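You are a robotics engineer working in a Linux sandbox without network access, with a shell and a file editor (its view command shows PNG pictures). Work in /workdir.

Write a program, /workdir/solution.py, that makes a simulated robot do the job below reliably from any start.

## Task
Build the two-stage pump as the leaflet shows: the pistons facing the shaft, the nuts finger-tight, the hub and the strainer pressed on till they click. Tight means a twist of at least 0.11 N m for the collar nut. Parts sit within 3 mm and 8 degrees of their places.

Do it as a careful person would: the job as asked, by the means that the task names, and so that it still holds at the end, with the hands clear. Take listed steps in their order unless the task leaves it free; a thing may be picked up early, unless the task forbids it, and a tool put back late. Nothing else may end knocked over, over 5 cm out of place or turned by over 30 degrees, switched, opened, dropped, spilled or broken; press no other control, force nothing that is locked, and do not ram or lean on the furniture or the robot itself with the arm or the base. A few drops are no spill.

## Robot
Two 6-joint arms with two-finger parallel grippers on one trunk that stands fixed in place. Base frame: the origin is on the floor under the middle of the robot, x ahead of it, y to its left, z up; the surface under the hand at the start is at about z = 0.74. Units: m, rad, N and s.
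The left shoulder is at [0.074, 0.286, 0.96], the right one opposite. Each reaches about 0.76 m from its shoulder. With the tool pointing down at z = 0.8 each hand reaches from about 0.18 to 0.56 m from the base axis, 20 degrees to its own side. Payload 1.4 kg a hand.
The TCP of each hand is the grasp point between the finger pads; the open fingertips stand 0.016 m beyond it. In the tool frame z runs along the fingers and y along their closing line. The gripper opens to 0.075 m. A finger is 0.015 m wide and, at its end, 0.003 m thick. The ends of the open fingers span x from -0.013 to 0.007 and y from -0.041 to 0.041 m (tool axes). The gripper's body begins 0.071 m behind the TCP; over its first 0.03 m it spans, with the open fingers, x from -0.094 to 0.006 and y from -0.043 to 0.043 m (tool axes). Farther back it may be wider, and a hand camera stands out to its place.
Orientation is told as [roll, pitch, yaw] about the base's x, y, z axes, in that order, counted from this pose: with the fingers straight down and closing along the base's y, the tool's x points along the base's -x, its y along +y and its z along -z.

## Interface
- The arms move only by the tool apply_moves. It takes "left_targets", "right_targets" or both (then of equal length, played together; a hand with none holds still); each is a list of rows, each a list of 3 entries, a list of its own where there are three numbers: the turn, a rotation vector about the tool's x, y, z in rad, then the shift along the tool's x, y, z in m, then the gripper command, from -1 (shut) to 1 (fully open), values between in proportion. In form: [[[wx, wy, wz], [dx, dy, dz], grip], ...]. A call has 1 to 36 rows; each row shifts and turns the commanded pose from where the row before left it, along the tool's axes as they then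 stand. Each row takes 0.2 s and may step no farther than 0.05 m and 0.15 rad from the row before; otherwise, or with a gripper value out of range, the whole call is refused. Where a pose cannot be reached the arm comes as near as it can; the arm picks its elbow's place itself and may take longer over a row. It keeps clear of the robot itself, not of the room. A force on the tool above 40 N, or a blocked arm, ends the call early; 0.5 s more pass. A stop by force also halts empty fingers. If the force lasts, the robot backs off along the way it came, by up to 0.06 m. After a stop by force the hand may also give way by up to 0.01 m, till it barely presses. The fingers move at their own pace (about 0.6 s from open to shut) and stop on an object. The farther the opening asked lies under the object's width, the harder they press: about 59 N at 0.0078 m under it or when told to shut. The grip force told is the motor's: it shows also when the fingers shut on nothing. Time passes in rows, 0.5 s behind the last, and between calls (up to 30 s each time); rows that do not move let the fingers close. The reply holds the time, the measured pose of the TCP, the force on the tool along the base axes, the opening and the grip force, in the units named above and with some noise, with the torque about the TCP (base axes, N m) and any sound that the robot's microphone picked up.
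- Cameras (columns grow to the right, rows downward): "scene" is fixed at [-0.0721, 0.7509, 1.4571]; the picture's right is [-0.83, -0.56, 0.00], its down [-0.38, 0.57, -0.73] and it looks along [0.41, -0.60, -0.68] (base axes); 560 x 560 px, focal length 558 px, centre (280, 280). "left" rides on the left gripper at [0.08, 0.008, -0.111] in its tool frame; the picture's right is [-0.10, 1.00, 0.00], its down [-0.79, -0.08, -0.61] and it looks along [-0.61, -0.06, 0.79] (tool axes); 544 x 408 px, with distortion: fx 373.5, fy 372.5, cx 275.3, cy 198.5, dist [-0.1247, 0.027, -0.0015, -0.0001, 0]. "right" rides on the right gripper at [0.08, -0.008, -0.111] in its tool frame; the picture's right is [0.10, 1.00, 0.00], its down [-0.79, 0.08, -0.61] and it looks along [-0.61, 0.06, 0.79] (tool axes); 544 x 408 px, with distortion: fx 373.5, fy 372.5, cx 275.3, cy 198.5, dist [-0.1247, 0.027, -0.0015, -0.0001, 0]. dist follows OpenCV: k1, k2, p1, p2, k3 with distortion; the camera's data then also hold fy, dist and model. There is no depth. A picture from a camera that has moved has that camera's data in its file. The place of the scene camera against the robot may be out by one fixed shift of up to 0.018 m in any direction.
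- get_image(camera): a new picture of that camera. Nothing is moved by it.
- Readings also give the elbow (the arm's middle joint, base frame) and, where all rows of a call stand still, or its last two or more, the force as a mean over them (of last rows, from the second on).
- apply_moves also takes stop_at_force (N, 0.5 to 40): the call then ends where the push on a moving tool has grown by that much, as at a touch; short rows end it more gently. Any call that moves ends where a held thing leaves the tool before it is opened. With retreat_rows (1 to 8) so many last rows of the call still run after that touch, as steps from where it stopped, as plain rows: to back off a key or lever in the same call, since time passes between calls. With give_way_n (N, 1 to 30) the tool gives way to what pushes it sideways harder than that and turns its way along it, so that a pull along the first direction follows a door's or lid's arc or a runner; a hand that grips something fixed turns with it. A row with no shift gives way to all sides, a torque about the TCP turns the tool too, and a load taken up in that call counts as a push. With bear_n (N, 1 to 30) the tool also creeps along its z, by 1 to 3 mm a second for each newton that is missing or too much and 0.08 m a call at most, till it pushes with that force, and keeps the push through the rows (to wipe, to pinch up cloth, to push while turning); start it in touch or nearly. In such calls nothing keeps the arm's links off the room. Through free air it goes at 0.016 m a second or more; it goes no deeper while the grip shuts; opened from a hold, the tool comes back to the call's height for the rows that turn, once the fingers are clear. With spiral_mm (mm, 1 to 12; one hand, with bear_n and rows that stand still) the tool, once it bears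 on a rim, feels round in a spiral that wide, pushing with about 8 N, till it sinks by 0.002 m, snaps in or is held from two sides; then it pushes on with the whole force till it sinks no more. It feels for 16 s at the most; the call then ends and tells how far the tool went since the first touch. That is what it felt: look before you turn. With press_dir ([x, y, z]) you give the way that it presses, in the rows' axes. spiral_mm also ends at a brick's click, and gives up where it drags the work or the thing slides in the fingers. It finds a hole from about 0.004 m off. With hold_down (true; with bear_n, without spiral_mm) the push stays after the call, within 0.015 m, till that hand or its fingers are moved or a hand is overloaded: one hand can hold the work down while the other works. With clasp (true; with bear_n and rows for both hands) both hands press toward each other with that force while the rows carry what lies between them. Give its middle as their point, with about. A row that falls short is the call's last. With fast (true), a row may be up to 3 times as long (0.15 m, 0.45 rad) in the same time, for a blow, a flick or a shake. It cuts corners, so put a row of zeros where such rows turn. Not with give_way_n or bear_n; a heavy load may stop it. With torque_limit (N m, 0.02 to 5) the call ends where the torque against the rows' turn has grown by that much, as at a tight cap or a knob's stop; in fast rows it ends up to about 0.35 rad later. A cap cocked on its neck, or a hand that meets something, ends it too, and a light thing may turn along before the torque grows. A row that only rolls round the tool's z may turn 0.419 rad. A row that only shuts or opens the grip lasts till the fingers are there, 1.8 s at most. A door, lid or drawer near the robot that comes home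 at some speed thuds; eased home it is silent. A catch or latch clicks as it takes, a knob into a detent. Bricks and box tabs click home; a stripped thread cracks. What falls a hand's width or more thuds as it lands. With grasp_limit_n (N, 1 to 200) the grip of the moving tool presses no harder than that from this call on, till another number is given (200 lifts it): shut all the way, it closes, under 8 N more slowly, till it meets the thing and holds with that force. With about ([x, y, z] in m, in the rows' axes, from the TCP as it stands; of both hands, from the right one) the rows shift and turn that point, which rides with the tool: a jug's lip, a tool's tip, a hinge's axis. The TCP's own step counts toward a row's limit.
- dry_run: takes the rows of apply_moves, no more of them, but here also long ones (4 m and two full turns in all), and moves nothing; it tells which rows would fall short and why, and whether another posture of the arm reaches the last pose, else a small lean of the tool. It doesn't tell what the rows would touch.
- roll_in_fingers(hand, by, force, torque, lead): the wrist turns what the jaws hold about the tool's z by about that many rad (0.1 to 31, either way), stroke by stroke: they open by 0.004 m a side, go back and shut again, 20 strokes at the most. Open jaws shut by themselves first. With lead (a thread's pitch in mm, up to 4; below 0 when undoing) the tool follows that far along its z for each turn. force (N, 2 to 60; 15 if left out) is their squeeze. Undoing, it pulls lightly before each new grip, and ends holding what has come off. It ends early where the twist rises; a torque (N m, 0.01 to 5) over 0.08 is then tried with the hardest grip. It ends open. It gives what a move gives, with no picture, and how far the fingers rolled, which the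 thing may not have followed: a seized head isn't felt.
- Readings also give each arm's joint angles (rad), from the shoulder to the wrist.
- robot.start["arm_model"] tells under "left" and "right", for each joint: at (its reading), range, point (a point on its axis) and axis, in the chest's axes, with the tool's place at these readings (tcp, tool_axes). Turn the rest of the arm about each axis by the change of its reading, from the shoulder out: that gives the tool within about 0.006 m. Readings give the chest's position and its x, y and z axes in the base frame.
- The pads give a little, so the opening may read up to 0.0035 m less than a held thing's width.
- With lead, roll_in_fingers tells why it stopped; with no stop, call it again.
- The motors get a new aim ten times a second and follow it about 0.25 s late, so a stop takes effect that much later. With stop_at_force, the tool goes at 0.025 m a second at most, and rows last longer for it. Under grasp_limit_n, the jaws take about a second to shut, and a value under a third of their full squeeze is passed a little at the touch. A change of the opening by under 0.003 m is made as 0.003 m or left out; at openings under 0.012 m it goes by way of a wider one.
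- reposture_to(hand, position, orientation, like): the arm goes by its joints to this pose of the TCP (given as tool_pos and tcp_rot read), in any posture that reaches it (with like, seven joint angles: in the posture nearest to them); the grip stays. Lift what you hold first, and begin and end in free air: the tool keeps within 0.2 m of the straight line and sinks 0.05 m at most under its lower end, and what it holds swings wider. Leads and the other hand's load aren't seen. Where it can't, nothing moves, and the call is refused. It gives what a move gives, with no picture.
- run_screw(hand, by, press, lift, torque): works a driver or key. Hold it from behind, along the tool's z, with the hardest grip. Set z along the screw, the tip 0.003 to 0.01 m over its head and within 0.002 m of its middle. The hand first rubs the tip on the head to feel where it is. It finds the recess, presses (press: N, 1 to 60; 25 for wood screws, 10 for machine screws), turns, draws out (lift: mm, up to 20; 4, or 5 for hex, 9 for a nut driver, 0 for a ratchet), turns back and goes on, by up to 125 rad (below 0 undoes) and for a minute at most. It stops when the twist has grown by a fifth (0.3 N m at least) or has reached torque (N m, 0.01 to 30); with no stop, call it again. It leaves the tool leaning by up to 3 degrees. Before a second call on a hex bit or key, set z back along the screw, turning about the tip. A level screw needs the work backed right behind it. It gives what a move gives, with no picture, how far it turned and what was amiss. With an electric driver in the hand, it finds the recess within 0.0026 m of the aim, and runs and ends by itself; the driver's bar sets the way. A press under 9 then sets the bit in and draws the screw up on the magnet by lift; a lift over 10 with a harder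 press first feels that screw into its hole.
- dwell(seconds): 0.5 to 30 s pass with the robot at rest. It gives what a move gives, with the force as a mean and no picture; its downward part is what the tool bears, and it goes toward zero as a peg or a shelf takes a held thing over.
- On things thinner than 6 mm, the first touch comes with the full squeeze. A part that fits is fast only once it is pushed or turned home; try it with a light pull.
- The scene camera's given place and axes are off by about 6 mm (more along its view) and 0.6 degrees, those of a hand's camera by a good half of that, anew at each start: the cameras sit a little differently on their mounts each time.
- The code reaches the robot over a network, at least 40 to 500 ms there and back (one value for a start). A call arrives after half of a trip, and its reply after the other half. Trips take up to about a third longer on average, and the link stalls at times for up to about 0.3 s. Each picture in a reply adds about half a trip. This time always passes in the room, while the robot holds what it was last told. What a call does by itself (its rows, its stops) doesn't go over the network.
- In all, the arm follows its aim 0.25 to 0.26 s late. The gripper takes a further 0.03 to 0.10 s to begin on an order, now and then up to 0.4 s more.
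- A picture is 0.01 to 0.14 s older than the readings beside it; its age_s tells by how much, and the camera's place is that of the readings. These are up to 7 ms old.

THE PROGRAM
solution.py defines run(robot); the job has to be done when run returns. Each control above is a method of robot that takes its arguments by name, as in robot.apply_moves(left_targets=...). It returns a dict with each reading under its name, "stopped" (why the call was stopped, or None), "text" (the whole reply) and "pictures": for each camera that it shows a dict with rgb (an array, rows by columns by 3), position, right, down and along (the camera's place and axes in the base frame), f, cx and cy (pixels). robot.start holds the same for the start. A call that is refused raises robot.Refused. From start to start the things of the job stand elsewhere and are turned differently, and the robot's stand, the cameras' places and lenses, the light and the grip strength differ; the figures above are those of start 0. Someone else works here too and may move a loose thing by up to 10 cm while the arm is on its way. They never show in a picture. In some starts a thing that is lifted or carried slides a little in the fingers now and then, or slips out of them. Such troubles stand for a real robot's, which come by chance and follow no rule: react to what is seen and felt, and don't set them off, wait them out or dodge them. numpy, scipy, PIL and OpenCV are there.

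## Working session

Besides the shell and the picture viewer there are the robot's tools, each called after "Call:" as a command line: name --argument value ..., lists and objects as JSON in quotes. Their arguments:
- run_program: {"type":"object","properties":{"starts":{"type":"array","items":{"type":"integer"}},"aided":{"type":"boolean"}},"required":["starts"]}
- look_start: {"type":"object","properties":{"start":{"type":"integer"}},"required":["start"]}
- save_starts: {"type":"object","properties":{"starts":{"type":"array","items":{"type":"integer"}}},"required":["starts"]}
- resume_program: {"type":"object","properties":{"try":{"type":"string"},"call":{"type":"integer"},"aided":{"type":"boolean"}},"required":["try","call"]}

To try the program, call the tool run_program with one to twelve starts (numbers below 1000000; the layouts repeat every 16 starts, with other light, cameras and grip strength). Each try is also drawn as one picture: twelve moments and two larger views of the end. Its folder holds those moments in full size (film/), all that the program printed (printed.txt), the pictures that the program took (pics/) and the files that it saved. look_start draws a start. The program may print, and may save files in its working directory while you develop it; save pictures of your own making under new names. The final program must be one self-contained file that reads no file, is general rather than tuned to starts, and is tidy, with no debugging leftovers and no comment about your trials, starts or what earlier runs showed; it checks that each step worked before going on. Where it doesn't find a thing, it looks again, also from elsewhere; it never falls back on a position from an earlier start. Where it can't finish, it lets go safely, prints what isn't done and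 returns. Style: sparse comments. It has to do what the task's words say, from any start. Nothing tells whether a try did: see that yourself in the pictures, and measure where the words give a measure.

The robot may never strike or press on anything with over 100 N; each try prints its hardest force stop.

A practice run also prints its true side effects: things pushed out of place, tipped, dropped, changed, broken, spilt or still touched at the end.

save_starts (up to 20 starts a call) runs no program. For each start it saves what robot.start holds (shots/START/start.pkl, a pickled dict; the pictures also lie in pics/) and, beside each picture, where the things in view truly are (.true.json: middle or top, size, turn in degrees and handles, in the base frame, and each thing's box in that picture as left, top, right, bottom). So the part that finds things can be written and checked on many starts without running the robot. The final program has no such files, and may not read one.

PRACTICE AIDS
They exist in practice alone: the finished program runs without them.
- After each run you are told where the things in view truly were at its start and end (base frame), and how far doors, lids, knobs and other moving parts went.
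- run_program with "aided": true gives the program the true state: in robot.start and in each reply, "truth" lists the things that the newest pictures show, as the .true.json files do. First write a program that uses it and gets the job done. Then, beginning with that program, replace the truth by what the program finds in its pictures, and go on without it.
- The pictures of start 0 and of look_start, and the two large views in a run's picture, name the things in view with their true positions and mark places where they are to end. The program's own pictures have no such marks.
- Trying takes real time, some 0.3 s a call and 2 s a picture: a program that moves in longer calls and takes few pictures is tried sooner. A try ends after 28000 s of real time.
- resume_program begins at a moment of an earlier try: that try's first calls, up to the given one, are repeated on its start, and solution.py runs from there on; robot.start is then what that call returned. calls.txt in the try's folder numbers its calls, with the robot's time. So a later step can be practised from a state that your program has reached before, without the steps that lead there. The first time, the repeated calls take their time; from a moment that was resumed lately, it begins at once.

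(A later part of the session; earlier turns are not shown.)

```bash
cd /workdir; cat src/50_scene.py src/60_plan.py src/70_survey.py
```

```text
# ---------------------------------------------------------------- what stands on the table

class Kind:
    """A sort of part. It looks the same after a turn by `period` (0: round); the fingers take it where it is
    `width` wide, their tips `tip` above its foot, closing along any of `yaws`."""

    def __init__(self, name, pieces, count, period, width, tip, yaws=range(0, 360, 10), centre=0.0, lies=None):
        self.name, self.count, self.period, self.lies = name, count, period * DEG, lies
        self.width, self.tip, self.yaws, self.centre = width * MM, tip * MM, np.array(yaws) * DEG, centre * MM
        self.shape = Shape(pieces, 1.2, 0.5)
        self.skin, self.cloud = self.shape.skin(0.9), self.shape.skin(4)
        self.height, self.radius = self.shape.high[2], norm(self.shape.hull[:, :2]).max()

    def grasp(self, yaw, pitch):
        """The tool pose in the part's frame; a positive pitch leans the hand toward its camera."""
        rotation = rot(Z * yaw) @ rot(-Y * pitch) @ DOWN
        crossing = np.r_[np.clip(6 * math.sin(pitch), -4, 4) * MM, 0, TIP]
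        drop = (6 * MM - abs(crossing[0])) * abs(math.sin(pitch))
        return frame(np.r_[self.centre, 0, self.tip + drop] - rotation @ crossing, rotation)


IDLER = Kind("idler gear", gear() + rod(6, 20, 41.5, 1.5, "steel"), 1, 36, 12, 26)
SHAFT = Kind("drive shaft", shaft(), 1, 36, 15, 62, lies=(98.5, 20.5))
PLATE = Kind("port plate", port_plate(), 1, 360, 37, 9.5)
ECCENTRIC = Kind("eccentric bearing", bearing(20, 16.4, 12.6, 9.85, 13.8, "salmon"), 1, 0, 40, 3)
PISTON = Kind("piston element", piston(), 3, 360, 24, 11, (0, 180), centre=-1)
CARRIER = Kind("bearing carrier", carrier(), 1, 120, 43, 10)
NUT = Kind("collar nut", nut(), 3, 60, 13, 4.5, range(30, 360, 60))
BEARING = Kind("shaft bearing", bearing(17.5, 14.8, 10.5, 7.7, 10.8, "dark"), 1, 0, 35, 4.5)
SPACER = Kind("bronze spacer", [Prism(circle(11.9), 0, 9.7, "brass", rims=(0.6, 1)),
                                hole(circle(7.8), 0, 9.7, rims=(0.3, 1))], 1, 0, 24, 3)
HUB = Kind("coupling hub", hub(), 1, 120, 40, 3.5)
STRAINER = Kind("suction strainer", strainer(), 1, 0, 35, 30, lies=(90, 18))
SPIDER = Kind("drive spider", spider(), 1, 60, 40, 4, range(0, 360, 60))
KINDS = [PLATE, CARRIER, SHAFT, STRAINER, IDLER, ECCENTRIC, HUB, SPIDER, BEARING, PISTON, SPACER, NUT]
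HOUSING = Shape(housing(), 2.5, 1.0)
HOUSING_SKIN = HOUSING.skin(1.0)


class Part:
    def __init__(self, kind, pose):
        self.kind, self.pose, self.fitted = kind, pose, False

    @property
    def solid(self):
        return self.kind.shape, self.pose

    @property
    def middle(self):
        return carry(self.pose, self.kind.shape.middle)

    @property
    def upright(self):
        return tilt_of(self.pose) < 0.5


class Relief:
    """The height of everything over the table. Where the hand is above it, it can also come and go straight up."""
    CELL, CORNER, SIZE = 1.5 * MM, np.array([-0.1, -0.8]), (740, 1070)

    def __init__(self, clouds=(), base=None):
        self.heights = np.full(self.SIZE, TABLE, np.float32) if base is None else base.heights.copy()
        for cloud in clouds:
            np.maximum.at(self.heights, self.cells(cloud), cloud[:, 2].astype(np.float32))
        self._grown = {}

    def cells(self, points):
        cell = np.clip((points[..., :2] - self.CORNER) / self.CELL, 0, np.array(self.SIZE) - 1).astype(np.int32)
        return cell[..., 0], cell[..., 1]

    def grown(self, margin):
        if margin not in self._grown:
            size = 2 * round(margin * MM / self.CELL) + 1
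            self._grown[margin] = cv2.dilate(self.heights, cv2.getStructuringElement(cv2.MORPH_ELLIPSE, (size, size)))
        return self._grown[margin]

    def rise(self, poses, cloud, margin):
        """How far each pose would have to rise for the cloud to clear all that is within `margin` mm sideways."""
        heights, result = self.grown(margin), [np.zeros(0)]
        for first in range(0, len(poses), 200):
            some = np.asarray(poses[first:first + 200], np.float32)
            points = cloud.astype(np.float32) @ some[:, :3, :3].transpose(0, 2, 1) + some[:, None, :3, 3]
            result.append((heights[self.cells(points)] - points[..., 2]).max(1))
        return np.concatenate(result)


def slab(x0, x1, y0, y1, height):
    grid = np.mgrid[x0:x1:MM, y0:y1:MM].reshape(2, -1).T
    return np.c_[grid, np.full(len(grid), height)]


class Scene:
    def __init__(self):
        self.pump, self.parts, self.fixtures = None, [], []
        self.ground = Relief([slab(-0.1, 0.135, -0.2, 0.2, 0.92)])

    def on_pump(self, x=0.0, y=0.0, z=0.0, yaw=0.0):
        return self.pump @ flat(x * MM, y * MM, z * MM, yaw)

    def loose(self, kind=None):
        return [part for part in self.parts if not part.fitted and kind in (None, part.kind)]

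    def fitted(self, kind=None):
        return [part for part in self.parts if part.fitted and kind in (None, part.kind)]

    def solids(self, without=()):
        return [(HOUSING, self.pump)] + self.fixtures + [part.solid for part in self.parts if part not in without]

    def relief(self, without=()):
        return Relief([carry(self.pump, HOUSING_SKIN)] + [carry(part.pose, part.kind.skin) for part in self.parts
                                                          if part not in without], self.ground)
# ---------------------------------------------------------------- choosing arm, grasp and pose

PITCHES = np.array([0, 8, 16, 24, 32, 40, -12, -24]) * DEG
SLACK = 5 * MM


def grasps_of(part):
    """The tool poses, in the part's frame, at which the fingers close level on it, with their pitch against it."""
    kind = part.kind
    if part.upright:
        pairs = [(yaw, pitch) for pitch in PITCHES for yaw in kind.yaws]
    else:
        under = math.atan2(-part.pose[2, 1], -part.pose[2, 0])
        leans = np.arange(42, 95, 4) * DEG
        pairs = [(under, lean) for lean in leans] + [(under + math.pi, -lean) for lean in leans]
    return np.array([kind.grasp(*pair) for pair in pairs]), np.array(pairs)[:, 1]


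def pitch_cost(pitch):
    return np.where(pitch < 0, 0.3 + (pitch / (22 * DEG)) ** 2, (pitch / (20 * DEG)) ** 2)


def strain(arm, poses, lift=0.0):
    """A cost for nearing the arm's limits at the poses and up to `lift` above them; infinite beyond them."""
    joints, room = arm.chain.solve(poses)
    able = np.flatnonzero(room > 0)
    if len(able) and np.any(lift):
        raised = poses[able].copy()
        raised[:, 2, 3] += np.broadcast_to(lift, len(poses))[able]
        room[able] = np.minimum(room[able], arm.chain.solve(raised, joints[able])[1] + 0.04)
    awkward = 0.08 * joints[:, 5] ** 2 + 0.5 * (joints[:, 4] - 1.57) ** 2
    return np.where(room > 0, 4 * np.maximum(0.3 - room, 0) + awkward, np.inf)


def crowding(poses, opening, relief, leeway=0.0):
    """A cost for how near the hand comes to things at the poses; infinite where it would touch."""
    cost = np.where(relief.rise(poses, BODY_SKIN, 6) < leeway - 4 * MM, 0.0, np.inf)
    fingers = finger_cloud(opening)
    for margin, price in ((1.5, np.inf), (3, 1.5), (6, 0.6), (10, 0.2)):
        able = np.flatnonzero(np.isfinite(cost))
        cost[able[relief.rise(poses[able], fingers, margin) > leeway - 0.8 * MM]] += price
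    return cost


def hand_cloud(opening):
    return np.vstack([finger_cloud(opening), BODY_SKIN])


class Plan:
    def __init__(self, cost, arm, part, grasp, goal):
        self.cost, self.arm, self.part, self.grasp, self.goal = cost, arm, part, grasp, goal


def pick_costs(arm, part, grasps, relief, others):
    kind, poses = part.kind, part.pose @ grasps
    cost = strain(arm, poses)
    able = np.flatnonzero(np.isfinite(cost))
    cost[able] += crowding(poses[able], kind.width + 2 * SLACK, others)
    able = np.flatnonzero(np.isfinite(cost))
    cost[able[relief.rise(poses[able], hand_cloud(kind.width + 2 * SLACK), 0) > 0]] = np.inf
    able = np.flatnonzero(np.isfinite(cost))
    lift = others.rise(part.pose[None], kind.cloud, 14)[0]
    lift = np.maximum(relief.rise(poses[able], hand_cloud(kind.width + 4 * SLACK), 14), lift) + 0.014
    cost[able] += strain(arm, poses[able], lift) - strain(arm, poses[able])
    return cost


def plan_move(arms, scene, part, goals, leeway=0.0, banned=()):
    """The best way to take the part to any of the goals; the hand may let go up to `leeway` above it."""
    kind, best = part.kind, None
    grasps, pitches = grasps_of(part)
    relief, others = scene.relief(), scene.relief([part])
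    goals = np.array(goals)
    entry = others.rise(goals, kind.cloud, 14)
    for arm in arms:
        picks = pick_costs(arm, part, grasps, relief, others) + pitch_cost(pitches)
        for plan in banned:
            if plan.arm is arm and plan.part is part:
                picks += 3.0 * (norm(gaps(grasps, plan.grasp[None])[:, 3:]) < 0.5)
        which, where = (index.ravel() for index in np.meshgrid(np.flatnonzero(np.isfinite(picks)), range(len(goals))))
        if len(which) == 0:
            continue
        poses = goals[where] @ grasps[which]
        cost = picks[which] + strain(arm, poses, entry[where] + 0.014)
        for some in np.array_split(np.argsort(cost), len(cost) // 150 + 1):
            some = some[cost[some] < (best.cost if best else np.inf)]
            if len(some):
                total = cost[some] + crowding(poses[some], kind.width + 1.6 * SLACK, others, leeway)
                if total.min() < (best.cost if best else np.inf):
                    k = some[total.argmin()]
                    best = Plan(total.min(), arm, part, grasps[which[k]], goals[where[k]])
    return best
# ---------------------------------------------------------------- looking around

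def heading_of(arm, point):
    away = np.asarray(point)[:2] - arm.chain.shoulder[:2]
    return math.atan2(away[1], away[0])


def gaze(arm, point, height, rotation):
    """The tool pose at that height from which the camera sees the point beside the fingertips."""
    ray, eye = rotation @ [-0.42, 0, 0.91], rotation @ arm.mount[:3, 3]
    return frame(point - ray * (point[2] - height - eye[2]) / ray[2] - eye, rotation)


def leaning(heading, yaw, outward, sideways=0.0):
    return rot(Z * heading) @ rot([sideways, -outward, 0]) @ rot(Z * yaw) @ DOWN


def scan_for_pump(view):
    """Likely poses of the pump housing, the best first."""
    offsets = np.mgrid[-0.16:0.16:0.004, -0.2:0.2:0.004].reshape(2, -1).T
    found = []
    for yaw in np.arange(-20, 21, 5) * DEG:
        pose = flat(0.45, 0.04, TABLE, yaw)
        _, points, _, normals, _ = (column[::4] for column in view.edges(HOUSING, pose))
        layer = np.round(np.arctan2(normals[:, 1], normals[:, 0]) * 8 / math.pi).astype(int) % 8
        pixels = view.pixels(points + np.pad(offsets, ((0, 0), (0, 1)))[:, None])
        cell = np.clip(np.round(pixels), 0, np.array(view.rgb.shape[1::-1]) - 1).astype(int)
        score = (view.headings[layer, cell[..., 1], cell[..., 0]] * view.shows(pixels)).mean(1)
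        for _ in range(3):
            k = score.argmax()
            found.append((score[k], shifted(pose, np.r_[offsets[k], 0])))
            score[norm(offsets - offsets[k]) < 0.015] = -1
    return [pose for _, pose in sorted(found, key=lambda pair: -pair[0])[:10]]


class Survey:
    """Finds the pump, measures both arms against it, and finds the parts."""

    def __init__(self, arms, scene):
        self.arms, self.scene, self.views = arms, scene, []
        self.blanket = Relief([slab(0.1, 0.7, -0.7, 0.7, 0.86), slab(0.7, 0.9, -0.7, 0.7, 1.05)], scene.ground)

    def park(self, arm, relief):
        heading = math.copysign(55 * DEG, arm.chain.shoulder[1])
        pose = frame(np.r_[arm.chain.shoulder[:2] + polar(0.27, heading), 0.96], leaning(heading, 0, 0.1))
        if norm(arm.pose[:3, 3] - pose[:3, 3]) > 0.03:
            arm.travel(pose, relief)

    def measure_camera(self, arm):
        views = [arm.look()]
        for width in (0.04, 0.015):
            arm.open(width)
            views.append(arm.look())
        quality = arm.find_mount(views)
        note("mount", arm.side, quality, untwist(inv(arm.told_mount) @ arm.mount) * 1e3)  #dbg
        arm.open(0)

    def first_sight(self, arm, view):
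        """Fits the pump while the arm's errors are still unknown."""
        fits = []
        for pose in scan_for_pump(view):
            about = pose @ frame(Z * 0.03)
            fit = best_fit([(view, HOUSING, pose, ())], about, sizes(20, 4), (12, 8, 5, 3, 2), scatter(sizes(4, 3), 4), 0.55)
            fits.append((fit.quality, fit.move @ pose))
            if fit.quality > 0.55:
                break
        quality, pose = max(fits, key=lambda pair: pair[0])
        note("first sight", arm.side, quality, untwist(pose))  #dbg
        if quality < 0.47:
            return False
        if self.scene.pump is None:
            self.scene.pump = flat(*pose[:2, 3], TABLE, yaw_of(pose))
        fit = Fit([(view, HOUSING, pose, ())], frame(view.tool[:3, 3]), sizes(10, 3), (3, 2))
        arm.chain.learn(view.joints, view.reading, self.scene.pump @ inv(fit.move @ pose) @ view.tool, fit.info)
        return True

    def measure_arm(self, arm):
        rounds = [(0, 0.96, 0.15, 0), (-35, 0.9, 0.3, 0.1), (-70, 0.96, 0.1, -0.15), (-100, 0.9, 0.35, 0.1),
                  (-50, 0.93, -0.1, 0.1), (-5, 0.89, 0.45, -0.1), (35, 0.97, 0.3, 0.15), (70, 0.9, 0.1, -0.1),
                  (100, 0.95, 0.4, 0.0), (50, 0.89, 0.5, 0.15), (15, 0.9, 0.0, -0.15)]
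        for yaw, height, outward, sideways in rounds:
            centre = np.r_[(0.45, 0.04) if self.scene.pump is None else self.scene.pump[:2, 3], 0.78]
            poses = np.array([gaze(arm, centre, height, leaning(heading_of(arm, centre), yaw * DEG, outward + more, sideways))
                              for more in np.arange(0, 0.5, 0.05)])
            able = np.flatnonzero(arm.chain.solve(poses)[1] > 0.05)
            if len(able) == 0:
                continue
            try:
                arm.travel(poses[able[0]], self.blanket)
            except Trouble:
                continue
            view = arm.look()
            self.views.append(view)
            if not arm.chain.sightings:
                self.first_sight(arm, view)
                continue
            fit = best_fit([(view, HOUSING, self.scene.pump, ())], frame(view.tool[:3, 3]), sizes(10, 2),
                           (12, 8, 5, 3, 2), scatter(sizes(3, 1), 8), 0.55)
            note("pump", arm.side, fit.quality, fit.state * 1e3)  #dbg
            if fit.quality > 0.45:
                arm.adjust(view, fit)
        if len(arm.chain.sightings) < 4:
            raise Trouble("the pump housing can't be found")

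    def centre_on_robot(self):
        """Moves the pump in the model to where it leaves the shoulders at their given places."""
        given = np.array([arm.chain.shoulder for arm in self.arms])
        found = np.array([carry(arm.chain.base, arm.chain.shoulder) for arm in self.arms])
        turn = wrap(math.atan2(*np.diff(given, axis=0)[0, 1::-1]) - math.atan2(*np.diff(found, axis=0)[0, 1::-1]))
        move = flat(*given.mean(0)[:2], 0, turn) @ flat(*-found.mean(0)[:2])
        self.scene.pump = move @ self.scene.pump
        for arm in self.arms:
            arm.chain.rebase(move)
            arm.offset = np.eye(4)

    def calibrate(self):
        for arm in self.arms:
            self.park(arm, self.blanket)
            self.measure_camera(arm)
        for arm in self.arms:
            self.measure_arm(arm)
            self.park(arm, self.blanket)
        for _ in range(3):
            self.centre_on_robot()
        note("pump at", untwist(self.scene.pump), [arm.chain.errors * 1e3 for arm in self.arms])  #dbg
```

```bash
cd /workdir; cat src/80_job.py dev/dbg.py dev/a1.py dev/dl.py dev/lib.py dev/fake.py
```

```text
# ---------------------------------------------------------------- taking and fitting the parts

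class Job:
    def __init__(self, robot):
        self.arms = [Arm(robot, side) for side in ("left", "right")]
        self.scene = Scene()
        self.survey = Survey(self.arms, self.scene)

    def around(self, arm, without=()):
        """The solids that may hide something from this arm's camera."""
        held = [(arm.load.kind.shape, arm.pose @ arm.hold)] if arm.load and arm.load not in without else []
        near = [solid for solid in self.scene.solids([arm.load, *without])
                if norm(solid[1][:2, 3] - arm.pose[:2, 3]) < 0.2 + solid[0].radius]
        return near + held

    def see_pump(self, arm, view):
        scene = self.scene
        marks = [(HOUSING, scene.pump)] + [part.solid for kind in (PLATE, PISTON, CARRIER) for part in scene.fitted(kind)]
        others = self.around(arm)
        sights = [(view, shape, pose, [other for other in others if other[0] is not shape or other[1] is not pose])
                  for shape, pose in marks]
        fit = best_fit(sights, frame(view.tool[:3, 3]), sizes(3, 1), (8, 4, 2), scatter(sizes(2, 0.3), 4), 0.5)
        note("  pump", fit.quality, fit.count, fit.state * 1e3, fit.spread * 1e3)  #dbg
        if fit.quality > 0.4:
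            arm.adjust(view, fit)
        show(view, "pump", sights)  #dbg
        return fit.quality > 0.4

    def see_held(self, arm, view):
        kind = arm.load.kind
        sights = [(view, kind.shape, view.tool @ arm.hold, self.around(arm, [arm.load]))]
        about = view.tool @ frame(Z * 0.008)
        sigma = sizes((2, 0.4, 2), (0.5, 2, 1))
        fit = best_fit(sights, about, sigma, (6, 3, 2), scatter(sigma * 1.5, 6), 0.5)
        note("  held", fit.quality, fit.count, fit.state * 1e3, fit.spread * 1e3)  #dbg
        arm.hold = inv(view.tool) @ fit.move @ view.tool @ arm.hold
        show(view, "held", [(view, kind.shape, view.tool @ arm.hold, sights[0][3])])  #dbg
        return fit.quality

    def see_part(self, arm, view, part, spread):
        kind = part.kind
        sights = [(view, kind.shape, part.pose, self.around(arm, [part]))]
        about = frame(part.middle)
        sigma = sizes((spread, spread, 2.5), (0, 0, 5 if kind.period else 0)) if part.upright else sizes((spread, spread, 2.5), 4)
        fit = best_fit(sights, about, sigma, (12, 6, 3, 2) if spread > 2 else (5, 3, 2), scatter(sigma * 0.8, 12 if spread > 2 else 3), 0.6)
        note("  part", fit.quality, fit.count, fit.state * 1e3, fit.spread * 1e3)  #dbg
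        show(view, "part", [(view, kind.shape, fit.move @ part.pose, sights[0][3])])  #dbg
        arm.offset = frame(-Z * fit.state[2]) @ arm.offset
        part.pose = shifted(fit.move @ part.pose, -Z * fit.state[2])
        return fit.quality

    def pick(self, plan):
        arm, part, kind, scene = plan.arm, plan.part, plan.part.kind, self.scene
        for other in self.arms:
            if other is not arm:
                self.survey.park(other, scene.relief())
        relief, wide = scene.relief(), kind.width + 2 * SLACK
        pose = part.pose @ plan.grasp
        arm.open(min(wide + 0.012, SPAN))
        arm.travel(shifted(pose, Z * (relief.rise(pose[None], arm.cloud(), 12)[0] + 0.012)), relief)
        self.see_part(arm, arm.look(), part, 5)
        pose = part.pose @ plan.grasp
        arm.grip = 2 * wide / SPAN - 1
        arm.settle(shifted(pose, Z * (scene.relief().rise(pose[None], hand_cloud(wide), 8)[0] + 0.004)), 1 * MM)
        self.see_part(arm, arm.look(), part, 2)
        pose = part.pose @ plan.grasp
        arm.settle(shifted(pose, Z * (arm.pose[2, 3] - pose[2, 3])), 1 * MM)
        arm.open(wide)
        if not arm.shift(Z * (pose[2, 3] - arm.pose[2, 3] + 0.001), 0.004, stop_at_force=7):
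            note("  stopped", arm.pose[:3, 3] - pose[:3, 3], arm.force)  #dbg
        arm.settle(pose, 0.7 * MM, 4)
        self.see_part(arm, arm.look(), part, 1)
        hold = inv(arm.pose) @ part.pose
        arm.open(0)
        note("  closed", arm.opening, untwist(hold @ plan.grasp) * 1e3, arm.force)  #dbg
        hold[1, 3] = 0
        arm.load, arm.hold = part, hold
        arm.shift(Z * 0.015)
        self.see_held(arm, arm.look())

    def align(self, arm, goal, height, within=0.5 * MM):
        """Brings the held part over its goal, by what the camera sees of both."""
        for _ in range(3):
            arm.settle(shifted(goal, Z * height) @ inv(arm.hold), within)
            view = arm.look()
            self.see_pump(arm, view)
            self.see_held(arm, view)
            gap = gaps(goal[None], (arm.pose @ arm.hold)[None])[0]
            note("  align", gap * 1e3)  #dbg
            if norm(gap[:2]) < within * 1.4 and norm(gap[3:]) < 0.015:
                break

    def height(self, arm, goal):
        return (arm.pose @ arm.hold)[2, 3] - goal[2, 3]

    def lower(self, arm, goal, height, force=6):
        done = arm.shift(Z * (height - self.height(arm, goal)), 0.004, stop_at_force=force)
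        note("  lower", done, self.height(arm, goal) * 1e3, gaps(goal[None], (arm.pose @ arm.hold)[None])[0] * 1e3, arm.force, sounds(arm))  #dbg
        return done

    def fit_part(self, plan, stations):
        arm, part, scene, goal = plan.arm, plan.part, self.scene, plan.goal
        relief = scene.relief([part])
        arm.travel(shifted(goal, Z * (relief.rise(goal[None], part.kind.cloud, 6)[0] + 0.005)) @ inv(arm.hold), relief)
        for station in stations:
            if station * MM < self.height(arm, goal) - 0.008:
                self.lower(arm, goal, station * MM)
            self.align(arm, goal, station * MM)
        pose = goal @ inv(arm.hold)
        stop = max(relief.rise(pose[None], hand_cloud(part.kind.width + 1.6 * SLACK), 1.5)[0] + 0.0008, -0.004)
        note("  stop", stop)  #dbg
        self.lower(arm, goal, stop)
        if self.height(arm, goal) > max(stop, 0) + 0.001:
            arm.move([arm.aim] * 6, bear_n=12)
            note("  borne", self.height(arm, goal) * 1e3, arm.force, sounds(arm))  #dbg
        if part.kind in (HUB, STRAINER):
            arm.move([arm.aim] * 10, bear_n=28)
            note("  pressed", self.height(arm, goal) * 1e3, arm.force, sounds(arm))  #dbg
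        if self.height(arm, goal) > max(stop, 0) + 0.002:
            arm.move([arm.aim] * 3, bear_n=12, spiral_mm=3)
            note("  spiral", self.height(arm, goal) * 1e3, arm.force, sounds(arm))  #dbg
        view = arm.look()
        self.see_pump(arm, view)
        self.see_held(arm, view)
        note("  at", gaps(goal[None], (arm.pose @ arm.hold)[None])[0] * 1e3)  #dbg
        arm.shift(Z * max(arm.force[2] - 2, 0) / STIFFNESS)
        arm.open(part.kind.width + 1.6 * SLACK)
        part.pose, part.fitted, arm.load = goal, True, None
        arm.shift(Z * 0.03)
        arm.open(SPAN)
        view = arm.look()
        self.see_pump(arm, view)
        sights = [(view, part.kind.shape, goal, self.around(arm, [part]))]
        fit = best_fit(sights, goal, sizes((0.5, 0.5, 4), (0.5, 0.5, 5 if part.kind.period else 0)), (8, 4, 2), [np.r_[0, 0, z * MM, 0, 0, 0] for z in (0, 4, 8)])
        note("  seated", fit.quality, fit.count, fit.state * 1e3, fit.spread * 1e3)  #dbg
        part.pose = fit.move @ goal
        show(view, "seated", [(view, part.kind.shape, part.pose, sights[0][3])])  #dbg

    def install(self, kind, goals, stations, leeway=0.0):
        plans = [plan_move(self.arms, self.scene, part, goals, leeway) for part in self.scene.loose(kind)]
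        plan = min((plan for plan in plans if plan), key=lambda plan: plan.cost)
        note(kind.name, plan.arm.side, plan.cost, "pitch", math.acos(-plan.grasp[2, 2]) / DEG, plan.part.middle)  #dbg
        self.pick(plan)
        self.fit_part(plan, stations)
        return plan
import os, pickle, time, io, sys
np.set_printoptions(precision=2,suppress=True,linewidth=220)
class Rec:
    def __init__(s,robot,n=0): s.robot=robot; s.start=robot.start; s.n=n; s.Refused=robot.Refused; s.last=robot.start; s.truth={}
    def __getattr__(s,name):
        f=getattr(s.robot,name)
        def call(**kw):
            r=f(**kw); s.n+=1
            if 'time_s' in r: s.last=r
            if 'truth' in r and r['truth']: s.seen=r['truth']
            return r
        return call
REC=None; T0=time.time(); SHOWN=[0]
def fmt(a):
    if isinstance(a,(float,np.floating)): return '%.3g'%a
    if isinstance(a,np.ndarray): return '['+' '.join(('%.1f' if np.abs(a).max()>1.5 else '%.3f')%v for v in a.ravel())+']'
    if isinstance(a,list): return ' '.join(fmt(v) for v in a)
    return str(a)
def note(*a): print(f'{REC.n if REC else 0:4d}',*[fmt(v) for v in a],flush=True)
def sounds(arm):
    return [l[:160] for l in arm.reply['text'].split('\n') if not l.startswith(('time','left_','right_','chest','left joints','right joints','stopped in'))]
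def show(view,tag,sights):
    if REC is None: return
    os.makedirs('v',exist_ok=True); SHOWN[0]+=1
    px=[view.edges(*s[1:])[2] for s in sights]
    pickle.dump(dict(rgb=view.rgb,px=px,tag=tag,n=REC.n,pose=view.pose,tool=view.tool,side=view.arm.side,opening=view.opening,mount=view.arm.mount,
       truth=getattr(REC,'seen',None),solids=[(name_of(s[1]),s[2]) for s in sights],others=[(name_of(o[0]),o[1]) for o in sights[0][3]],
       cam=dict(focal=view.focal,centre=view.centre,dist=view.dist),pump=JOB.scene.pump),open(f'v/{REC.n:04d}_{SHOWN[0]:04d}_{tag}.pkl','wb'))
def named():
    d={'HOUSING':HOUSING}
    for k in KINDS: d['K:'+k.name]=k; d['S:'+k.name]=k.shape
    for n,v in globals().items():
        if isinstance(v,Shape): d[n]=v
    return d
def name_of(o): return next((n for n,v in named().items() if v is o),'?')
def save_state(job,tag):
    ids={id(v):n for n,v in named().items()}; ids[id(REC)]='REC'
    for n,v in globals().items():
        if isinstance(v,type) and v.__module__==Job.__module__: ids[id(v)]='C:'+n
    class P(pickle.Pickler):
        def persistent_id(s,o): return ids.get(id(o))
        def reducer_override(s,o):
            if isinstance(o,View): return (np.copy,(0,))
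            if id(type(o)) in ids: return (object.__new__,(type(o),),{k:({} if k=='_grown' else v) for k,v in o.__dict__.items()})
            return NotImplemented
    P(open(f'state_{tag}.pkl','wb')).dump((REC.n,job)); note('STATE',tag,'real %.0f s'%(time.time()-T0),'sim',REC.last['time_s'])
def load_state(path):
    d=named(); d['REC']=REC
    class U(pickle.Unpickler):
        def persistent_load(s,n): return globals()[n[2:]] if n.startswith('C:') else d[n]
    REC.n,job=U(open(path,'rb')).load(); return job
def truth_parts(T):
    out=[]
    for t in T:
        k=[k for k in KINDS if k.name==t['name']][0]; yaw=(t['yaw']+(90 if k in(PLATE,CARRIER) else 0))*DEG
        R=rot(Z*yaw) if t['tilt']<45 else rot(Z*(yaw+math.pi/2))@rot(Y*t['tilt']*DEG)
        out.append(Part(k,frame(np.array(t['centre'])-R@k.shape.middle,R)))
        if t['tilt']<45: out[-1].pose[2,3]=t['foot_top_z'][0]
    return out
RESUME=None
def run(robot):
    global REC,JOB
    REC=Rec(robot)
    if RESUME: JOB=job=load_state('/workdir/runs/'+RESUME)
    else:
        JOB=job=Job(REC); job.survey.calibrate(); job.scene.parts=truth_parts(robot.start['truth']); save_state(job,'cal')
    sc=job.scene; P=sc.on_pump; A=lambda step:np.arange(0,360,step)*DEG
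    if not sc.fitted(IDLER): job.install(IDLER,[P(0,-30,22,a) for a in A(30)],[18]); save_state(job,'idler')
    if not sc.fitted(SHAFT):
        y=yaw_of(inv(sc.pump)@sc.fitted(IDLER)[0].pose)
        job.install(SHAFT,[P(0,0,22,a-y+18*DEG) for a in A(36)],[44,18]); save_state(job,'shaft')
    if not sc.fitted(PLATE): job.install(PLATE,[P(0,0,45.8)],[80,53]); save_state(job,'plate')
import pickle, glob, numpy as np, cv2
from PIL import Image
np.set_printoptions(precision=4,suppress=True,linewidth=200)
def load(n,s=None):
    d=glob.glob(f'/workdir/runs/{n:03d}_start'+('*' if s is None else str(s)))[0]
    L=pickle.load(open(d+'/log.pkl','rb')); P=[]; last=None
    for name,kw,r in L:
        if 'left_tool_pos' in r: last=r
        if name=='get_image':
            c=kw['camera']; p=dict(r['pictures'][c]); p.update(cam=c,tag=r.get('tag'),truth=r.get('truth'),read=last); P.append(p)
    return L,P
def mont(ims,n,f,scale=1):
    ims=list(ims)
    H=max(i.shape[0] for i in ims);W=max(i.shape[1] for i in ims)
    ims=[np.pad(i if i.ndim==3 else np.dstack([i]*3),((0,H-i.shape[0]),(0,W-i.shape[1]),(0,0))) for i in ims]
    while len(ims)%n: ims.append(np.zeros_like(ims[0]))
    a=np.vstack([np.hstack(ims[i:i+n]) for i in range(0,len(ims),n)])
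    if scale!=1: a=cv2.resize(a,None,fx=scale,fy=scale,interpolation=cv2.INTER_CUBIC if scale>1 else cv2.INTER_AREA)
    Image.fromarray(a.astype(np.uint8)).save(f)
def proj(p,X):
    X=np.atleast_2d(X)-p['position']
    x=X@p['right']/(X@p['along']); y=X@p['down']/(X@p['along'])
    if 'dist' in p:
        k1,k2,p1,p2,k3=p['dist']; r2=x*x+y*y; f=1+k1*r2+k2*r2*r2
        x,y=x*f+2*p1*x*y+p2*(r2+2*x*x), y*f+p1*(r2+2*y*y)+2*p2*x*y
    return np.c_[x*p['f']+p['cx'],y*p.get('fy',p['f'])+p['cy']]
def crop(im,c,r,s):
    M=np.array([[-s,0,s*(c[0]+r)],[0,-s,s*(c[1]+r)]],float)
    return cv2.warpAffine(im,M,(int(2*r*s),int(2*r*s)),flags=cv2.INTER_CUBIC)
import glob,sys,os,time
sys.path.insert(0,'/workdir/dev')
from dl import *
for _f in sorted(glob.glob('/workdir/src/*.py')):
    exec(compile(open(_f).read(),_f,'exec'),globals())
def overlay(v,items,s=2,roi=None,col=(255,255,0)):
    im=cv2.resize(v.rgb,None,fx=s,fy=s,interpolation=cv2.INTER_CUBIC)
    for it in items:
        _,_,px,n,w=v.edges(it[0],it[1],it[2] if len(it)>2 else ())
        for u in px:
            q=np.round((u+0.5)*s-0.5).astype(int)
            if s>=4: cv2.circle(im,tuple(int(a) for a in q),1,col,-1)
            else: im[max(q[1],0):q[1]+1+(s>2),max(q[0],0):q[0]+1+(s>2)]=col
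    if roi is not None:
        c,r=roi; c=np.round(np.array(c)*s).astype(int); r=int(r*s); im=np.pad(im,((r,r),(r,r),(0,0)))[max(c[1],0):max(c[1],0)+2*r,max(c[0],0):max(c[0],0)+2*r]
    return im[::-1,::-1]
from lib import *
exec(open('/workdir/dev/dbg.py').read())
class Fake:
    class Refused(Exception): pass
    def __init__(s,n):
        s.start=pickle.load(open(f'/workdir/shots/{n}/start.pkl','rb')); s.r={k:v for k,v in s.start.items()}
        s.ch={h:Chain(s.start,h) for h in('left','right')}; s.T={h:read_pose(s.start,h) for h in s.ch}; s.rows=0; s.calls=0
    def apply_moves(s,left_targets=None,right_targets=None,**k):
        h='left' if left_targets else 'right'; q=np.array(s.r[h+'_joint angles'])[JOINTS]; s.calls+=1
        for w,d,g in left_targets or right_targets:
            assert norm(np.array(w))<=.15 and norm(np.array(d))<=.05 and -1<=g<=1
            s.T[h]=s.T[h]@twist(np.r_[d,w]); j,room=s.ch[h].solve(s.T[h],q); q=j[0]; s.rows+=1
            if room[0]<-.1: print('fake: short',room,q)
        s.r=dict(s.r); s.r[h+'_tool_pos']=s.T[h][:3,3].tolist(); s.r[h+'_tcp_rot']=Rotation.from_matrix(s.T[h][:3,:3]@DOWN).as_euler('xyz').tolist()
        s.r[h+'_joint angles']=np.insert(q,2,0).tolist(); s.r[h+'_opening']=(g+1)/2*.075
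        return s.r
    def get_image(s,camera):
        p=dict(s.start['pictures'][camera]); T=s.T[camera]@twist(np.array(MOUNTS[camera])); p.update(position=T[:3,3],right=T[:3,0],down=T[:3,1],along=T[:3,2])
        return dict(pictures={camera:p})
if __name__=='__main__':
    for n in range(16):
        r=Fake(n); job=Job(r); sv=job.survey
        for a in job.arms: sv.park(a,sv.blanket)
        print(n,r.rows)
```

Call:
run_program --starts '[14]' --aided true

```text
start 14: the program ran to its end; ended at 346 s after 201 calls; force stops 1, the hardest at 40 N; side effects: none; picture: runs/012_start14/film.png
truly, at the start (base frame, m): drive shaft middle [0.227, 0.158, 0.79], turned 148.0 degrees; idler gear middle [0.548, 0.054, 0.761], turned 108.0 degrees; port plate middle [0.286, 0.496, 0.749], turned 122.0 degrees; eccentric bearing middle [0.397, -0.045, 0.747], turned 6.0 degrees; piston element middle [0.461, -0.041, 0.753], turned -49.0 degrees; piston element middle [0.32, -0.213, 0.753], turned -37.0 degrees; piston element middle [0.549, -0.282, 0.753], turned -162.0 degrees; bearing carrier middle [0.502, 0.439, 0.749], turned -40.0 degrees; shaft bearing middle [0.545, 0.093, 0.745], turned 174.0 degrees; bronze spacer middle [0.284, -0.121, 0.745], turned -106.0 degrees; drive spider middle [0.538, -0.023, 0.745], turned -85.0 degrees; collar nut middle [0.352, -0.262, 0.748], turned -139.0 degrees; collar nut middle [0.359, -0.11, 0.748], turned -127.0 degrees; collar nut middle [0.55, -0.142, 0.748], turned 19.0 degrees; coupling hub middle [0.55, 0.253, 0.752], turned -149.0 degrees; suction strainer middle [0.218, 0.028, 0.766], turned -68.0 degrees
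truly, at the end (base frame, m): drive shaft middle [0.4, 0.1, 0.811], turned -175.0 degrees; idler gear middle [0.542, 0.054, 0.761], turned 131.0 degrees; port plate middle [0.401, 0.1, 0.843], turned -77.0 degrees; eccentric bearing middle [0.397, -0.045, 0.747], turned 6.0 degrees; piston element middle [0.461, -0.041, 0.753], turned -49.0 degrees; piston element middle [0.32, -0.213, 0.753], turned -37.0 degrees; piston element middle [0.549, -0.282, 0.753], turned -162.0 degrees; bearing carrier middle [0.502, 0.439, 0.749], turned -40.0 degrees; shaft bearing middle [0.545, 0.093, 0.745], turned 174.0 degrees; bronze spacer middle [0.284, -0.121, 0.745], turned -106.0 degrees; drive spider middle [0.538, -0.023, 0.745], turned -85.0 degrees; collar nut middle [0.352, -0.262, 0.748], turned -139.0 degrees; collar nut middle [0.359, -0.11, 0.748], turned -127.0 degrees; collar nut middle [0.55, -0.142, 0.748], turned 19.0 degrees; coupling hub middle [0.55, 0.253, 0.752], turned -149.0 degrees; suction strainer middle [0.218, 0.028, 0.766], turned -68.0 degrees
5 1.8 0.3] [0.2 0.2 0.2 1.8 2.5 1.7]
 145   held 0.611 219 [-0.1 0.1 0.0 -2.3 2.3 1.5] [0.6 0.1 0.9 3.9 6.3 9.9]
 145   at [-0.1 -0.2 -1.5 -1.0 -2.4 3.4]
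 150   pump 0.638 507 [-0.4 -0.1 1.3 -1.6 -1.8 -1.8] [0.3 0.2 0.3 2.0 2.6 1.9]
 150   seated 0.569 303 [0.2 -0.1 1.6 -3.8 -2.9 -2.5] [0.3 0.2 1.0 3.5 4.6 12.4]
 150 STATE shaft real 196 s sim 264
 150 port plate left 0.602 pitch 8 [0.286 0.496 0.749]
 153   part 0.0829 591 [-9.5 3.0 -0.7 0.0 -0.0 -81.1] [0.2 0.3 0.5 0.0 0.0 12.5]
 156   part 0.077 551 [-0.8 -0.0 -1.8 -0.0 -0.0 32.2] [0.2 0.3 0.4 0.0 0.0 11.0]
 160   stopped [0.000 -0.000 0.004] [-0.4 -1.0 2.5]
 165   part 0.0759 544 [1.0 1.3 -1.2 0.0 0.0 -31.4] [0.2 0.2 0.4 0.0 0.0 11.4]
 166   closed 0.0403 [-1.0 -2.5 3.0 8.8 -10.1 29.0] [-0.5 -0.8 5.3]
 168   held 0.653 484 [-8.9 -0.4 -3.7 -0.2 -7.4 -2.1] [0.1 0.1 0.2 3.8 3.6 11.3]
 177   pump 0.649 171 [0.9 -0.3 0.0 -2.8 5.6 1.9] [0.5 0.7 0.5 7.1 3.7 4.5]
 177   held 0.621 481 [-1.8 0.2 0.7 -1.9 -9.3 1.1] [0.1 0.1 0.2 3.9 3.6 10.7]
 177   align [-1.2 1.8 -79.4 7.7 8.2 4.4]
 184   pump 0.67 177 [0.8 1.1 -0.5 0.5 3.0 3.5] [0.5 0.7 0.5 7.1 3.6 4.4]
 184   held 0.632 479 [0.003 -0.008 -0.020 -0.247 0.290 0.875] [0.1 0.2 0.2 3.9 3.7 12.1]
 184   align [-0.1 1.1 -80.5 2.3 0.4 3.2]
 188   pump 0.637 180 [0.4 -0.1 0.4 -0.3 1.8 1.5] [0.5 0.7 0.5 7.2 3.7 4.4]
 188   held 0.621 481 [-0.0 -0.0 0.1 -0.2 -0.4 -2.4] [0.1 0.1 0.2 3.9 3.7 10.6]
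 188   align [0.5 -0.1 -78.8 -2.5 0.9 -5.5]
 189   lower True 56.1 [-0.4 0.2 -56.1 -2.6 0.8 -5.5] [-1.7 0.2 -2.0] stops so far: 1, the hardest at 40 N
 192   pump 0.639 189 [-0.0 -0.8 0.1 4.6 1.8 0.7] [0.5 0.7 0.4 8.7 3.8 4.0]
 192   held 0.627 460 [-0.005 -0.005 -0.038 -0.013 0.733 -0.355] [0.1 0.2 0.2 3.9 3.7 12.3]
 192   align [-0.2 -0.7 -52.0 2.3 4.0 -1.8]
 192   stop -0.004
 193   lower False 49.7 [-1.4 -0.0 -49.7 4.1 7.0 -1.3] [-1.200 0.000 0.600] stops so far: 1, the hardest at 40 N
 194   borne 48.2 [-0.6 0.1 10.8] stops so far: 1, the hardest at 40 N
 195   spiral 48.2 [0.7 -2.4 8.7] the left tool went since the first touch: [-0.0004, 0.0002, -0.0006] stops so far: 1, the hardest at 40 N
 196   pump 0.632 190 [0.0 1.0 -1.3 6.7 4.8 1.9] [0.4 0.6 0.4 8.6 3.8 3.9]
 196   held 0.63 458 [-0.3 0.1 -0.7 -0.8 13.0 -1.2] [0.1 0.2 0.2 3.9 3.6 12.3]
 196   at [-1.5 0.7 -50.0 -2.6 4.7 -5.0]
 201   pump 0.162 808 [0.5 -0.9 0.6 0.1 2.3 -1.3] [0.6 0.7 0.4 6.5 4.0 3.9]
 201   seated 0.0308 462 [0.0 -0.2 7.1 -1.0 0.1 -34.5] [0.3 0.4 0.8 7.7 8.4 21.8]
 201 STATE plate real 279 s sim 345
```

```bash
cd /workdir; cat runs/012_start14/printed.txt | head -130 | cut -c1-220; ls runs/012_start14/v
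```

```text
   6 mount left 0.668 [-0.7 -1.0 1.9 1.9 1.9 1.5]
  13 mount right 0.588 [1.8 1.9 1.4 1.7 1.8 1.3]
  16 first sight left 0.668 [0.399 0.086 0.741 -0.046 -0.011 0.005]
  18 pump left 0.647 [0.5 -1.0 1.9 2.9 -0.3 -2.3]
  20 pump left 0.665 [3.0 0.9 -1.8 3.9 4.8 2.2]
  22 pump left 0.62 [-0.9 2.3 -1.3 -8.7 0.5 -5.3]
  24 pump left 0.661 [-0.4 3.3 -0.0 0.7 8.7 5.0]
  26 pump left 0.605 [0.4 0.1 -1.0 -6.7 2.5 2.1]
  28 pump left 0.673 [0.4 0.1 -0.3 -2.3 4.5 -1.6]
  30 pump left 0.636 [-0.3 0.4 0.2 -8.0 3.5 -0.9]
  32 pump left 0.662 [-1.7 0.4 -1.2 -0.7 1.1 -7.3]
  34 pump left 0.603 [0.3 -0.6 -0.1 2.2 0.6 -3.6]
  36 pump left 0.653 [-0.2 0.5 0.3 1.7 -1.1 2.2]
  39 first sight right 0.65 [0.399 0.072 0.732 -0.052 0.035 -0.042]
  41 pump right 0.65 [-0.3 3.3 0.6 -6.5 3.0 -7.5]
  43 pump right 0.674 [-2.2 -1.4 0.1 -1.3 -6.6 7.0]
  45 pump right 0.647 [-1.6 0.5 -0.3 2.1 -3.0 0.8]
  47 pump right 0.681 [-1.4 1.5 0.8 -2.9 0.0 2.6]
  49 pump right 0.619 [-1.2 2.3 -0.1 5.2 -6.8 -0.1]
  51 pump right 0.673 [1.0 -1.3 0.1 -2.9 5.4 -1.2]
  53 pump right 0.661 [1.1 0.1 0.6 0.9 5.7 0.9]
  55 pump right 0.676 [0.6 -1.4 -1.2 2.2 1.8 -2.6]
  57 pump right 0.657 [-0.3 0.3 0.4 -2.0 3.0 -2.7]
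  59 pump right 0.645 [-1.0 1.3 0.6 -6.0 -3.6 -3.0]
  60 pump at [0.398 0.114 0.740 0.000 0.000 0.042] [-26.6 1.6 15.6 27.2 24.2 4.8 -1.3 24.7 -47.0 -18.7 -0.0 -0.3 -1.8 4.2 -11.3 4.3 -0.6 -0.6 -1.2 -1.9 -0.8 0.4] [30.6 -16.8 17.9 -75.1 -30.3 -38.8 -22.9 10.7 -7.3 -17.3 -
  60 STATE cal real 100 s sim 156
  60 idler gear left 1.46 pitch 24 [0.548 0.054 0.761]
  64   part 0.0848 257 [7.1 4.5 0.3 0.0 0.0 29.4] [1.2 1.0 1.5 0.0 0.0 21.2]
  68   part 0.0862 254 [0.6 0.1 0.1 -0.0 0.0 71.8] [0.9 0.9 1.1 0.0 0.0 18.9]
  75   part 0.111 219 [-0.2 -0.2 0.5 -0.0 0.0 38.9] [0.7 0.6 0.6 0.0 0.0 21.7]
  76   closed 0 [0.2 -0.5 0.4 -16.6 0.4 -34.1] [-0.700 0.500 1.500]
  78   held 0.0708 184 [-4.4 0.1 -2.6 -1.2 -10.6 6.1] [1.0 0.3 1.5 8.3 27.1 13.0]
  86   pump 0.559 384 [-1.5 -1.0 0.7 -3.0 -6.7 5.3] [0.2 0.1 0.1 2.0 2.6 2.1]
  86   held 0.0771 178 [-0.9 0.1 -0.8 -0.7 -15.7 3.5] [0.9 0.3 1.4 8.4 23.3 14.2]
  86   align [-2.0 -0.6 -18.4 4.4 11.6 7.1]
  90   pump 0.563 385 [-0.4 -0.5 -0.1 -0.6 -4.1 -0.5] [0.2 0.1 0.1 2.0 2.7 2.1]
  90   held 0.0686 175 [-0.5 0.1 -0.4 -0.7 -15.9 4.4] [0.9 0.3 1.4 8.4 24.6 14.4]
  90   align [-1.4 -0.2 -19.0 7.2 14.5 1.7]
  92   pump 0.56 390 [-0.354 -0.198 -0.233 0.770 -0.991 -0.477] [0.2 0.1 0.1 1.9 2.7 2.0]
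  92   held 0.0693 183 [1.2 0.0 0.9 -0.3 -8.3 1.6] [0.9 0.3 1.4 8.4 25.6 13.8]
  92   align [0.2 -0.1 -16.2 4.7 7.2 -2.3]
  92   stop -0.00239
  93   lower True -1.85 [2.7 -2.1 1.9 1.4 0.8 -2.4] [0.100 0.000 1.100] 
  94   pump 0.543 346 [0.3 0.8 -0.2 -0.5 -1.8 3.0] [0.1 0.1 0.1 2.0 2.7 2.0]
  94   held 0.0638 83.2 [1.6 -0.0 1.0 0.1 -0.1 -1.7] [1.1 0.3 1.7 8.6 31.4 15.3]
  94   at [4.2 -1.9 3.2 1.6 0.2 -1.8]
  99   pump 0.564 433 [0.565 0.156 0.470 0.876 0.754 0.452] [0.2 0.1 0.2 1.9 2.5 2.1]
  99   seated 0.0868 203 [0.0 -0.0 2.1 0.3 0.2 9.9] [0.5 0.4 0.6 8.0 8.3 26.8]
  99 STATE idler real 140 s sim 205
  99 drive shaft left 0.00876 pitch 0 [0.227 0.158 0.790]
 102   part 0.53 333 [-4.1 6.7 2.1 0.0 0.0 38.9] [0.3 0.4 1.0 0.0 0.0 11.5]
 105   part 0.527 335 [0.4 1.1 0.8 0.0 0.0 3.8] [0.3 0.4 0.9 0.0 0.0 11.2]
 116   part 0.548 338 [-0.236 0.531 0.085 0.000 0.000 1.007] [0.2 0.3 0.5 0.0 0.0 9.6]
 117   closed 0.0143 [1.3 -0.3 -0.8 -0.0 0.6 -2.5] [0.600 -0.600 -0.500]
 119   held 0.575 256 [0.1 0.1 -0.1 -1.0 -1.8 1.3] [0.6 0.1 0.9 3.6 6.1 9.1]
 127   pump 0.615 461 [-0.4 -0.3 1.1 -3.3 0.5 -1.3] [0.3 0.3 0.3 2.2 2.9 2.1]
 127   held 0.535 256 [-0.120 -0.025 0.221 -0.198 0.488 1.153] [0.6 0.1 0.9 3.6 6.3 9.3]
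 127   align [0.1 -0.3 -42.9 -5.6 -1.5 -2.6]
 128   lower True 21 [0.3 -1.8 -21.0 -1.4 3.5 -4.5] [-0.7 0.7 -1.9] 
 133   pump 0.624 444 [0.285 0.825 0.110 -1.294 -0.825 1.012] [0.2 0.2 0.2 1.9 2.6 1.8]
 133   held 0.565 257 [-0.101 0.013 0.136 -0.830 1.378 -1.380] [0.6 0.1 0.9 3.7 6.2 9.2]
 133   align [0.0 1.0 -17.4 0.9 -3.3 -1.0]
 139   pump 0.622 441 [0.8 0.5 -0.6 0.3 -1.5 -0.2] [0.2 0.2 0.2 1.9 2.6 1.8]
 139   held 0.559 257 [-0.034 -0.006 0.031 -0.160 0.563 -0.493] [0.6 0.1 0.9 3.7 6.2 9.2]
 139   align [1.2 0.3 -18.6 0.0 -2.6 2.4]
 142   pump 0.613 439 [0.3 -0.1 0.1 -0.4 -1.5 1.6] [0.2 0.2 0.2 2.0 2.6 1.9]
 142   held 0.561 257 [-0.023 -0.006 0.053 0.009 -0.246 0.283] [0.6 0.1 0.9 3.7 6.2 9.2]
 142   align [0.8 -0.0 -18.5 0.4 -2.2 2.0]
 142   stop -0.004
 143   lower False 1.34 [0.4 0.2 -1.3 0.4 -2.3 2.0] [-2.8 2.3 -1.6] 
 144   borne 0.145 [3.2 -1.2 11.9] 
 145   pump 0.634 437 [-0.3 -0.2 -1.4 1.5 1.8 0.3] [0.2 0.2 0.2 1.8 2.5 1.7]
 145   held 0.611 219 [-0.1 0.1 0.0 -2.3 2.3 1.5] [0.6 0.1 0.9 3.9 6.3 9.9]
 145   at [-0.1 -0.2 -1.5 -1.0 -2.4 3.4]
 150   pump 0.638 507 [-0.4 -0.1 1.3 -1.6 -1.8 -1.8] [0.3 0.2 0.3 2.0 2.6 1.9]
 150   seated 0.569 303 [0.2 -0.1 1.6 -3.8 -2.9 -2.5] [0.3 0.2 1.0 3.5 4.6 12.4]
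 150 STATE shaft real 196 s sim 264
 150 port plate left 0.602 pitch 8 [0.286 0.496 0.749]
 153   part 0.0829 591 [-9.5 3.0 -0.7 0.0 -0.0 -81.1] [0.2 0.3 0.5 0.0 0.0 12.5]
 156   part 0.077 551 [-0.8 -0.0 -1.8 -0.0 -0.0 32.2] [0.2 0.3 0.4 0.0 0.0 11.0]
 160   stopped [0.000 -0.000 0.004] [-0.4 -1.0 2.5]
 165   part 0.0759 544 [1.0 1.3 -1.2 0.0 0.0 -31.4] [0.2 0.2 0.4 0.0 0.0 11.4]
 166   closed 0.0403 [-1.0 -2.5 3.0 8.8 -10.1 29.0] [-0.5 -0.8 5.3]
 168   held 0.653 484 [-8.9 -0.4 -3.7 -0.2 -7.4 -2.1] [0.1 0.1 0.2 3.8 3.6 11.3]
 177   pump 0.649 171 [0.9 -0.3 0.0 -2.8 5.6 1.9] [0.5 0.7 0.5 7.1 3.7 4.5]
 177   held 0.621 481 [-1.8 0.2 0.7 -1.9 -9.3 1.1] [0.1 0.1 0.2 3.9 3.6 10.7]
 177   align [-1.2 1.8 -79.4 7.7 8.2 4.4]
 184   pump 0.67 177 [0.8 1.1 -0.5 0.5 3.0 3.5] [0.5 0.7 0.5 7.1 3.6 4.4]
 184   held 0.632 479 [0.003 -0.008 -0.020 -0.247 0.290 0.875] [0.1 0.2 0.2 3.9 3.7 12.1]
 184   align [-0.1 1.1 -80.5 2.3 0.4 3.2]
 188   pump 0.637 180 [0.4 -0.1 0.4 -0.3 1.8 1.5] [0.5 0.7 0.5 7.2 3.7 4.4]
 188   held 0.621 481 [-0.0 -0.0 0.1 -0.2 -0.4 -2.4] [0.1 0.1 0.2 3.9 3.7 10.6]
 188   align [0.5 -0.1 -78.8 -2.5 0.9 -5.5]
 189   lower True 56.1 [-0.4 0.2 -56.1 -2.6 0.8 -5.5] [-1.7 0.2 -2.0] stops so far: 1, the hardest at 40 N
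 192   pump 0.639 189 [-0.0 -0.8 0.1 4.6 1.8 0.7] [0.5 0.7 0.4 8.7 3.8 4.0]
 192   held 0.627 460 [-0.005 -0.005 -0.038 -0.013 0.733 -0.355] [0.1 0.2 0.2 3.9 3.7 12.3]
 192   align [-0.2 -0.7 -52.0 2.3 4.0 -1.8]
 192   stop -0.004
 193   lower False 49.7 [-1.4 -0.0 -49.7 4.1 7.0 -1.3] [-1.200 0.000 0.600] stops so far: 1, the hardest at 40 N
 194   borne 48.2 [-0.6 0.1 10.8] stops so far: 1, the hardest at 40 N
 195   spiral 48.2 [0.7 -2.4 8.7] the left tool went since the first touch: [-0.0004, 0.0002, -0.0006] stops so far: 1, the hardest at 40 N
 196   pump 0.632 190 [0.0 1.0 -1.3 6.7 4.8 1.9] [0.4 0.6 0.4 8.6 3.8 3.9]
 196   held 0.63 458 [-0.3 0.1 -0.7 -0.8 13.0 -1.2] [0.1 0.2 0.2 3.9 3.6 12.3]
 196   at [-1.5 0.7 -50.0 -2.6 4.7 -5.0]
 201   pump 0.162 808 [0.5 -0.9 0.6 0.1 2.3 -1.3] [0.6 0.7 0.4 6.5 4.0 3.9]
 201   seated 0.0308 462 [0.0 -0.2 7.1 -1.0 0.1 -34.5] [0.3 0.4 0.8 7.7 8.4 21.8]
 201 STATE plate real 279 s sim 345
0064_0001_part.pkl
0068_0002_part.pkl
0075_0003_part.pkl
0078_0004_held.pkl
0086_0005_pump.pkl
0086_0006_held.pkl
0090_0007_pump.pkl
0090_0008_held.pkl
0092_0009_pump.pkl
0092_0010_held.pkl
0094_0011_pump.pkl
0094_0012_held.pkl
0099_0013_pump.pkl
0099_0014_seated.pkl
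0102_0015_part.pkl
0105_0016_part.pkl
0116_0017_part.pkl
0119_0018_held.pkl
0127_0019_pump.pkl
0127_0020_held.pkl
0133_0021_pump.pkl
0133_0022_held.pkl
0139_0023_pump.pkl
0139_0024_held.pkl
0142_0025_pump.pkl
0142_0026_held.pkl
0145_0027_pump.pkl
0145_0028_held.pkl
0150_0029_pump.pkl
0150_0030_seated.pkl
0153_0031_part.pkl
0156_0032_part.pkl
0165_0033_part.pkl
0168_0034_held.pkl
0177_0035_pump.pkl
0177_0036_held.pkl
0184_0037_pump.pkl
0184_0038_held.pkl
0188_0039_pump.pkl
0188_0040_held.pkl
0192_0041_pump.pkl
0192_0042_held.pkl
0196_0043_pump.pkl
0196_0044_held.pkl
0201_0045_pump.pkl
0201_0046_seated.pkl
```

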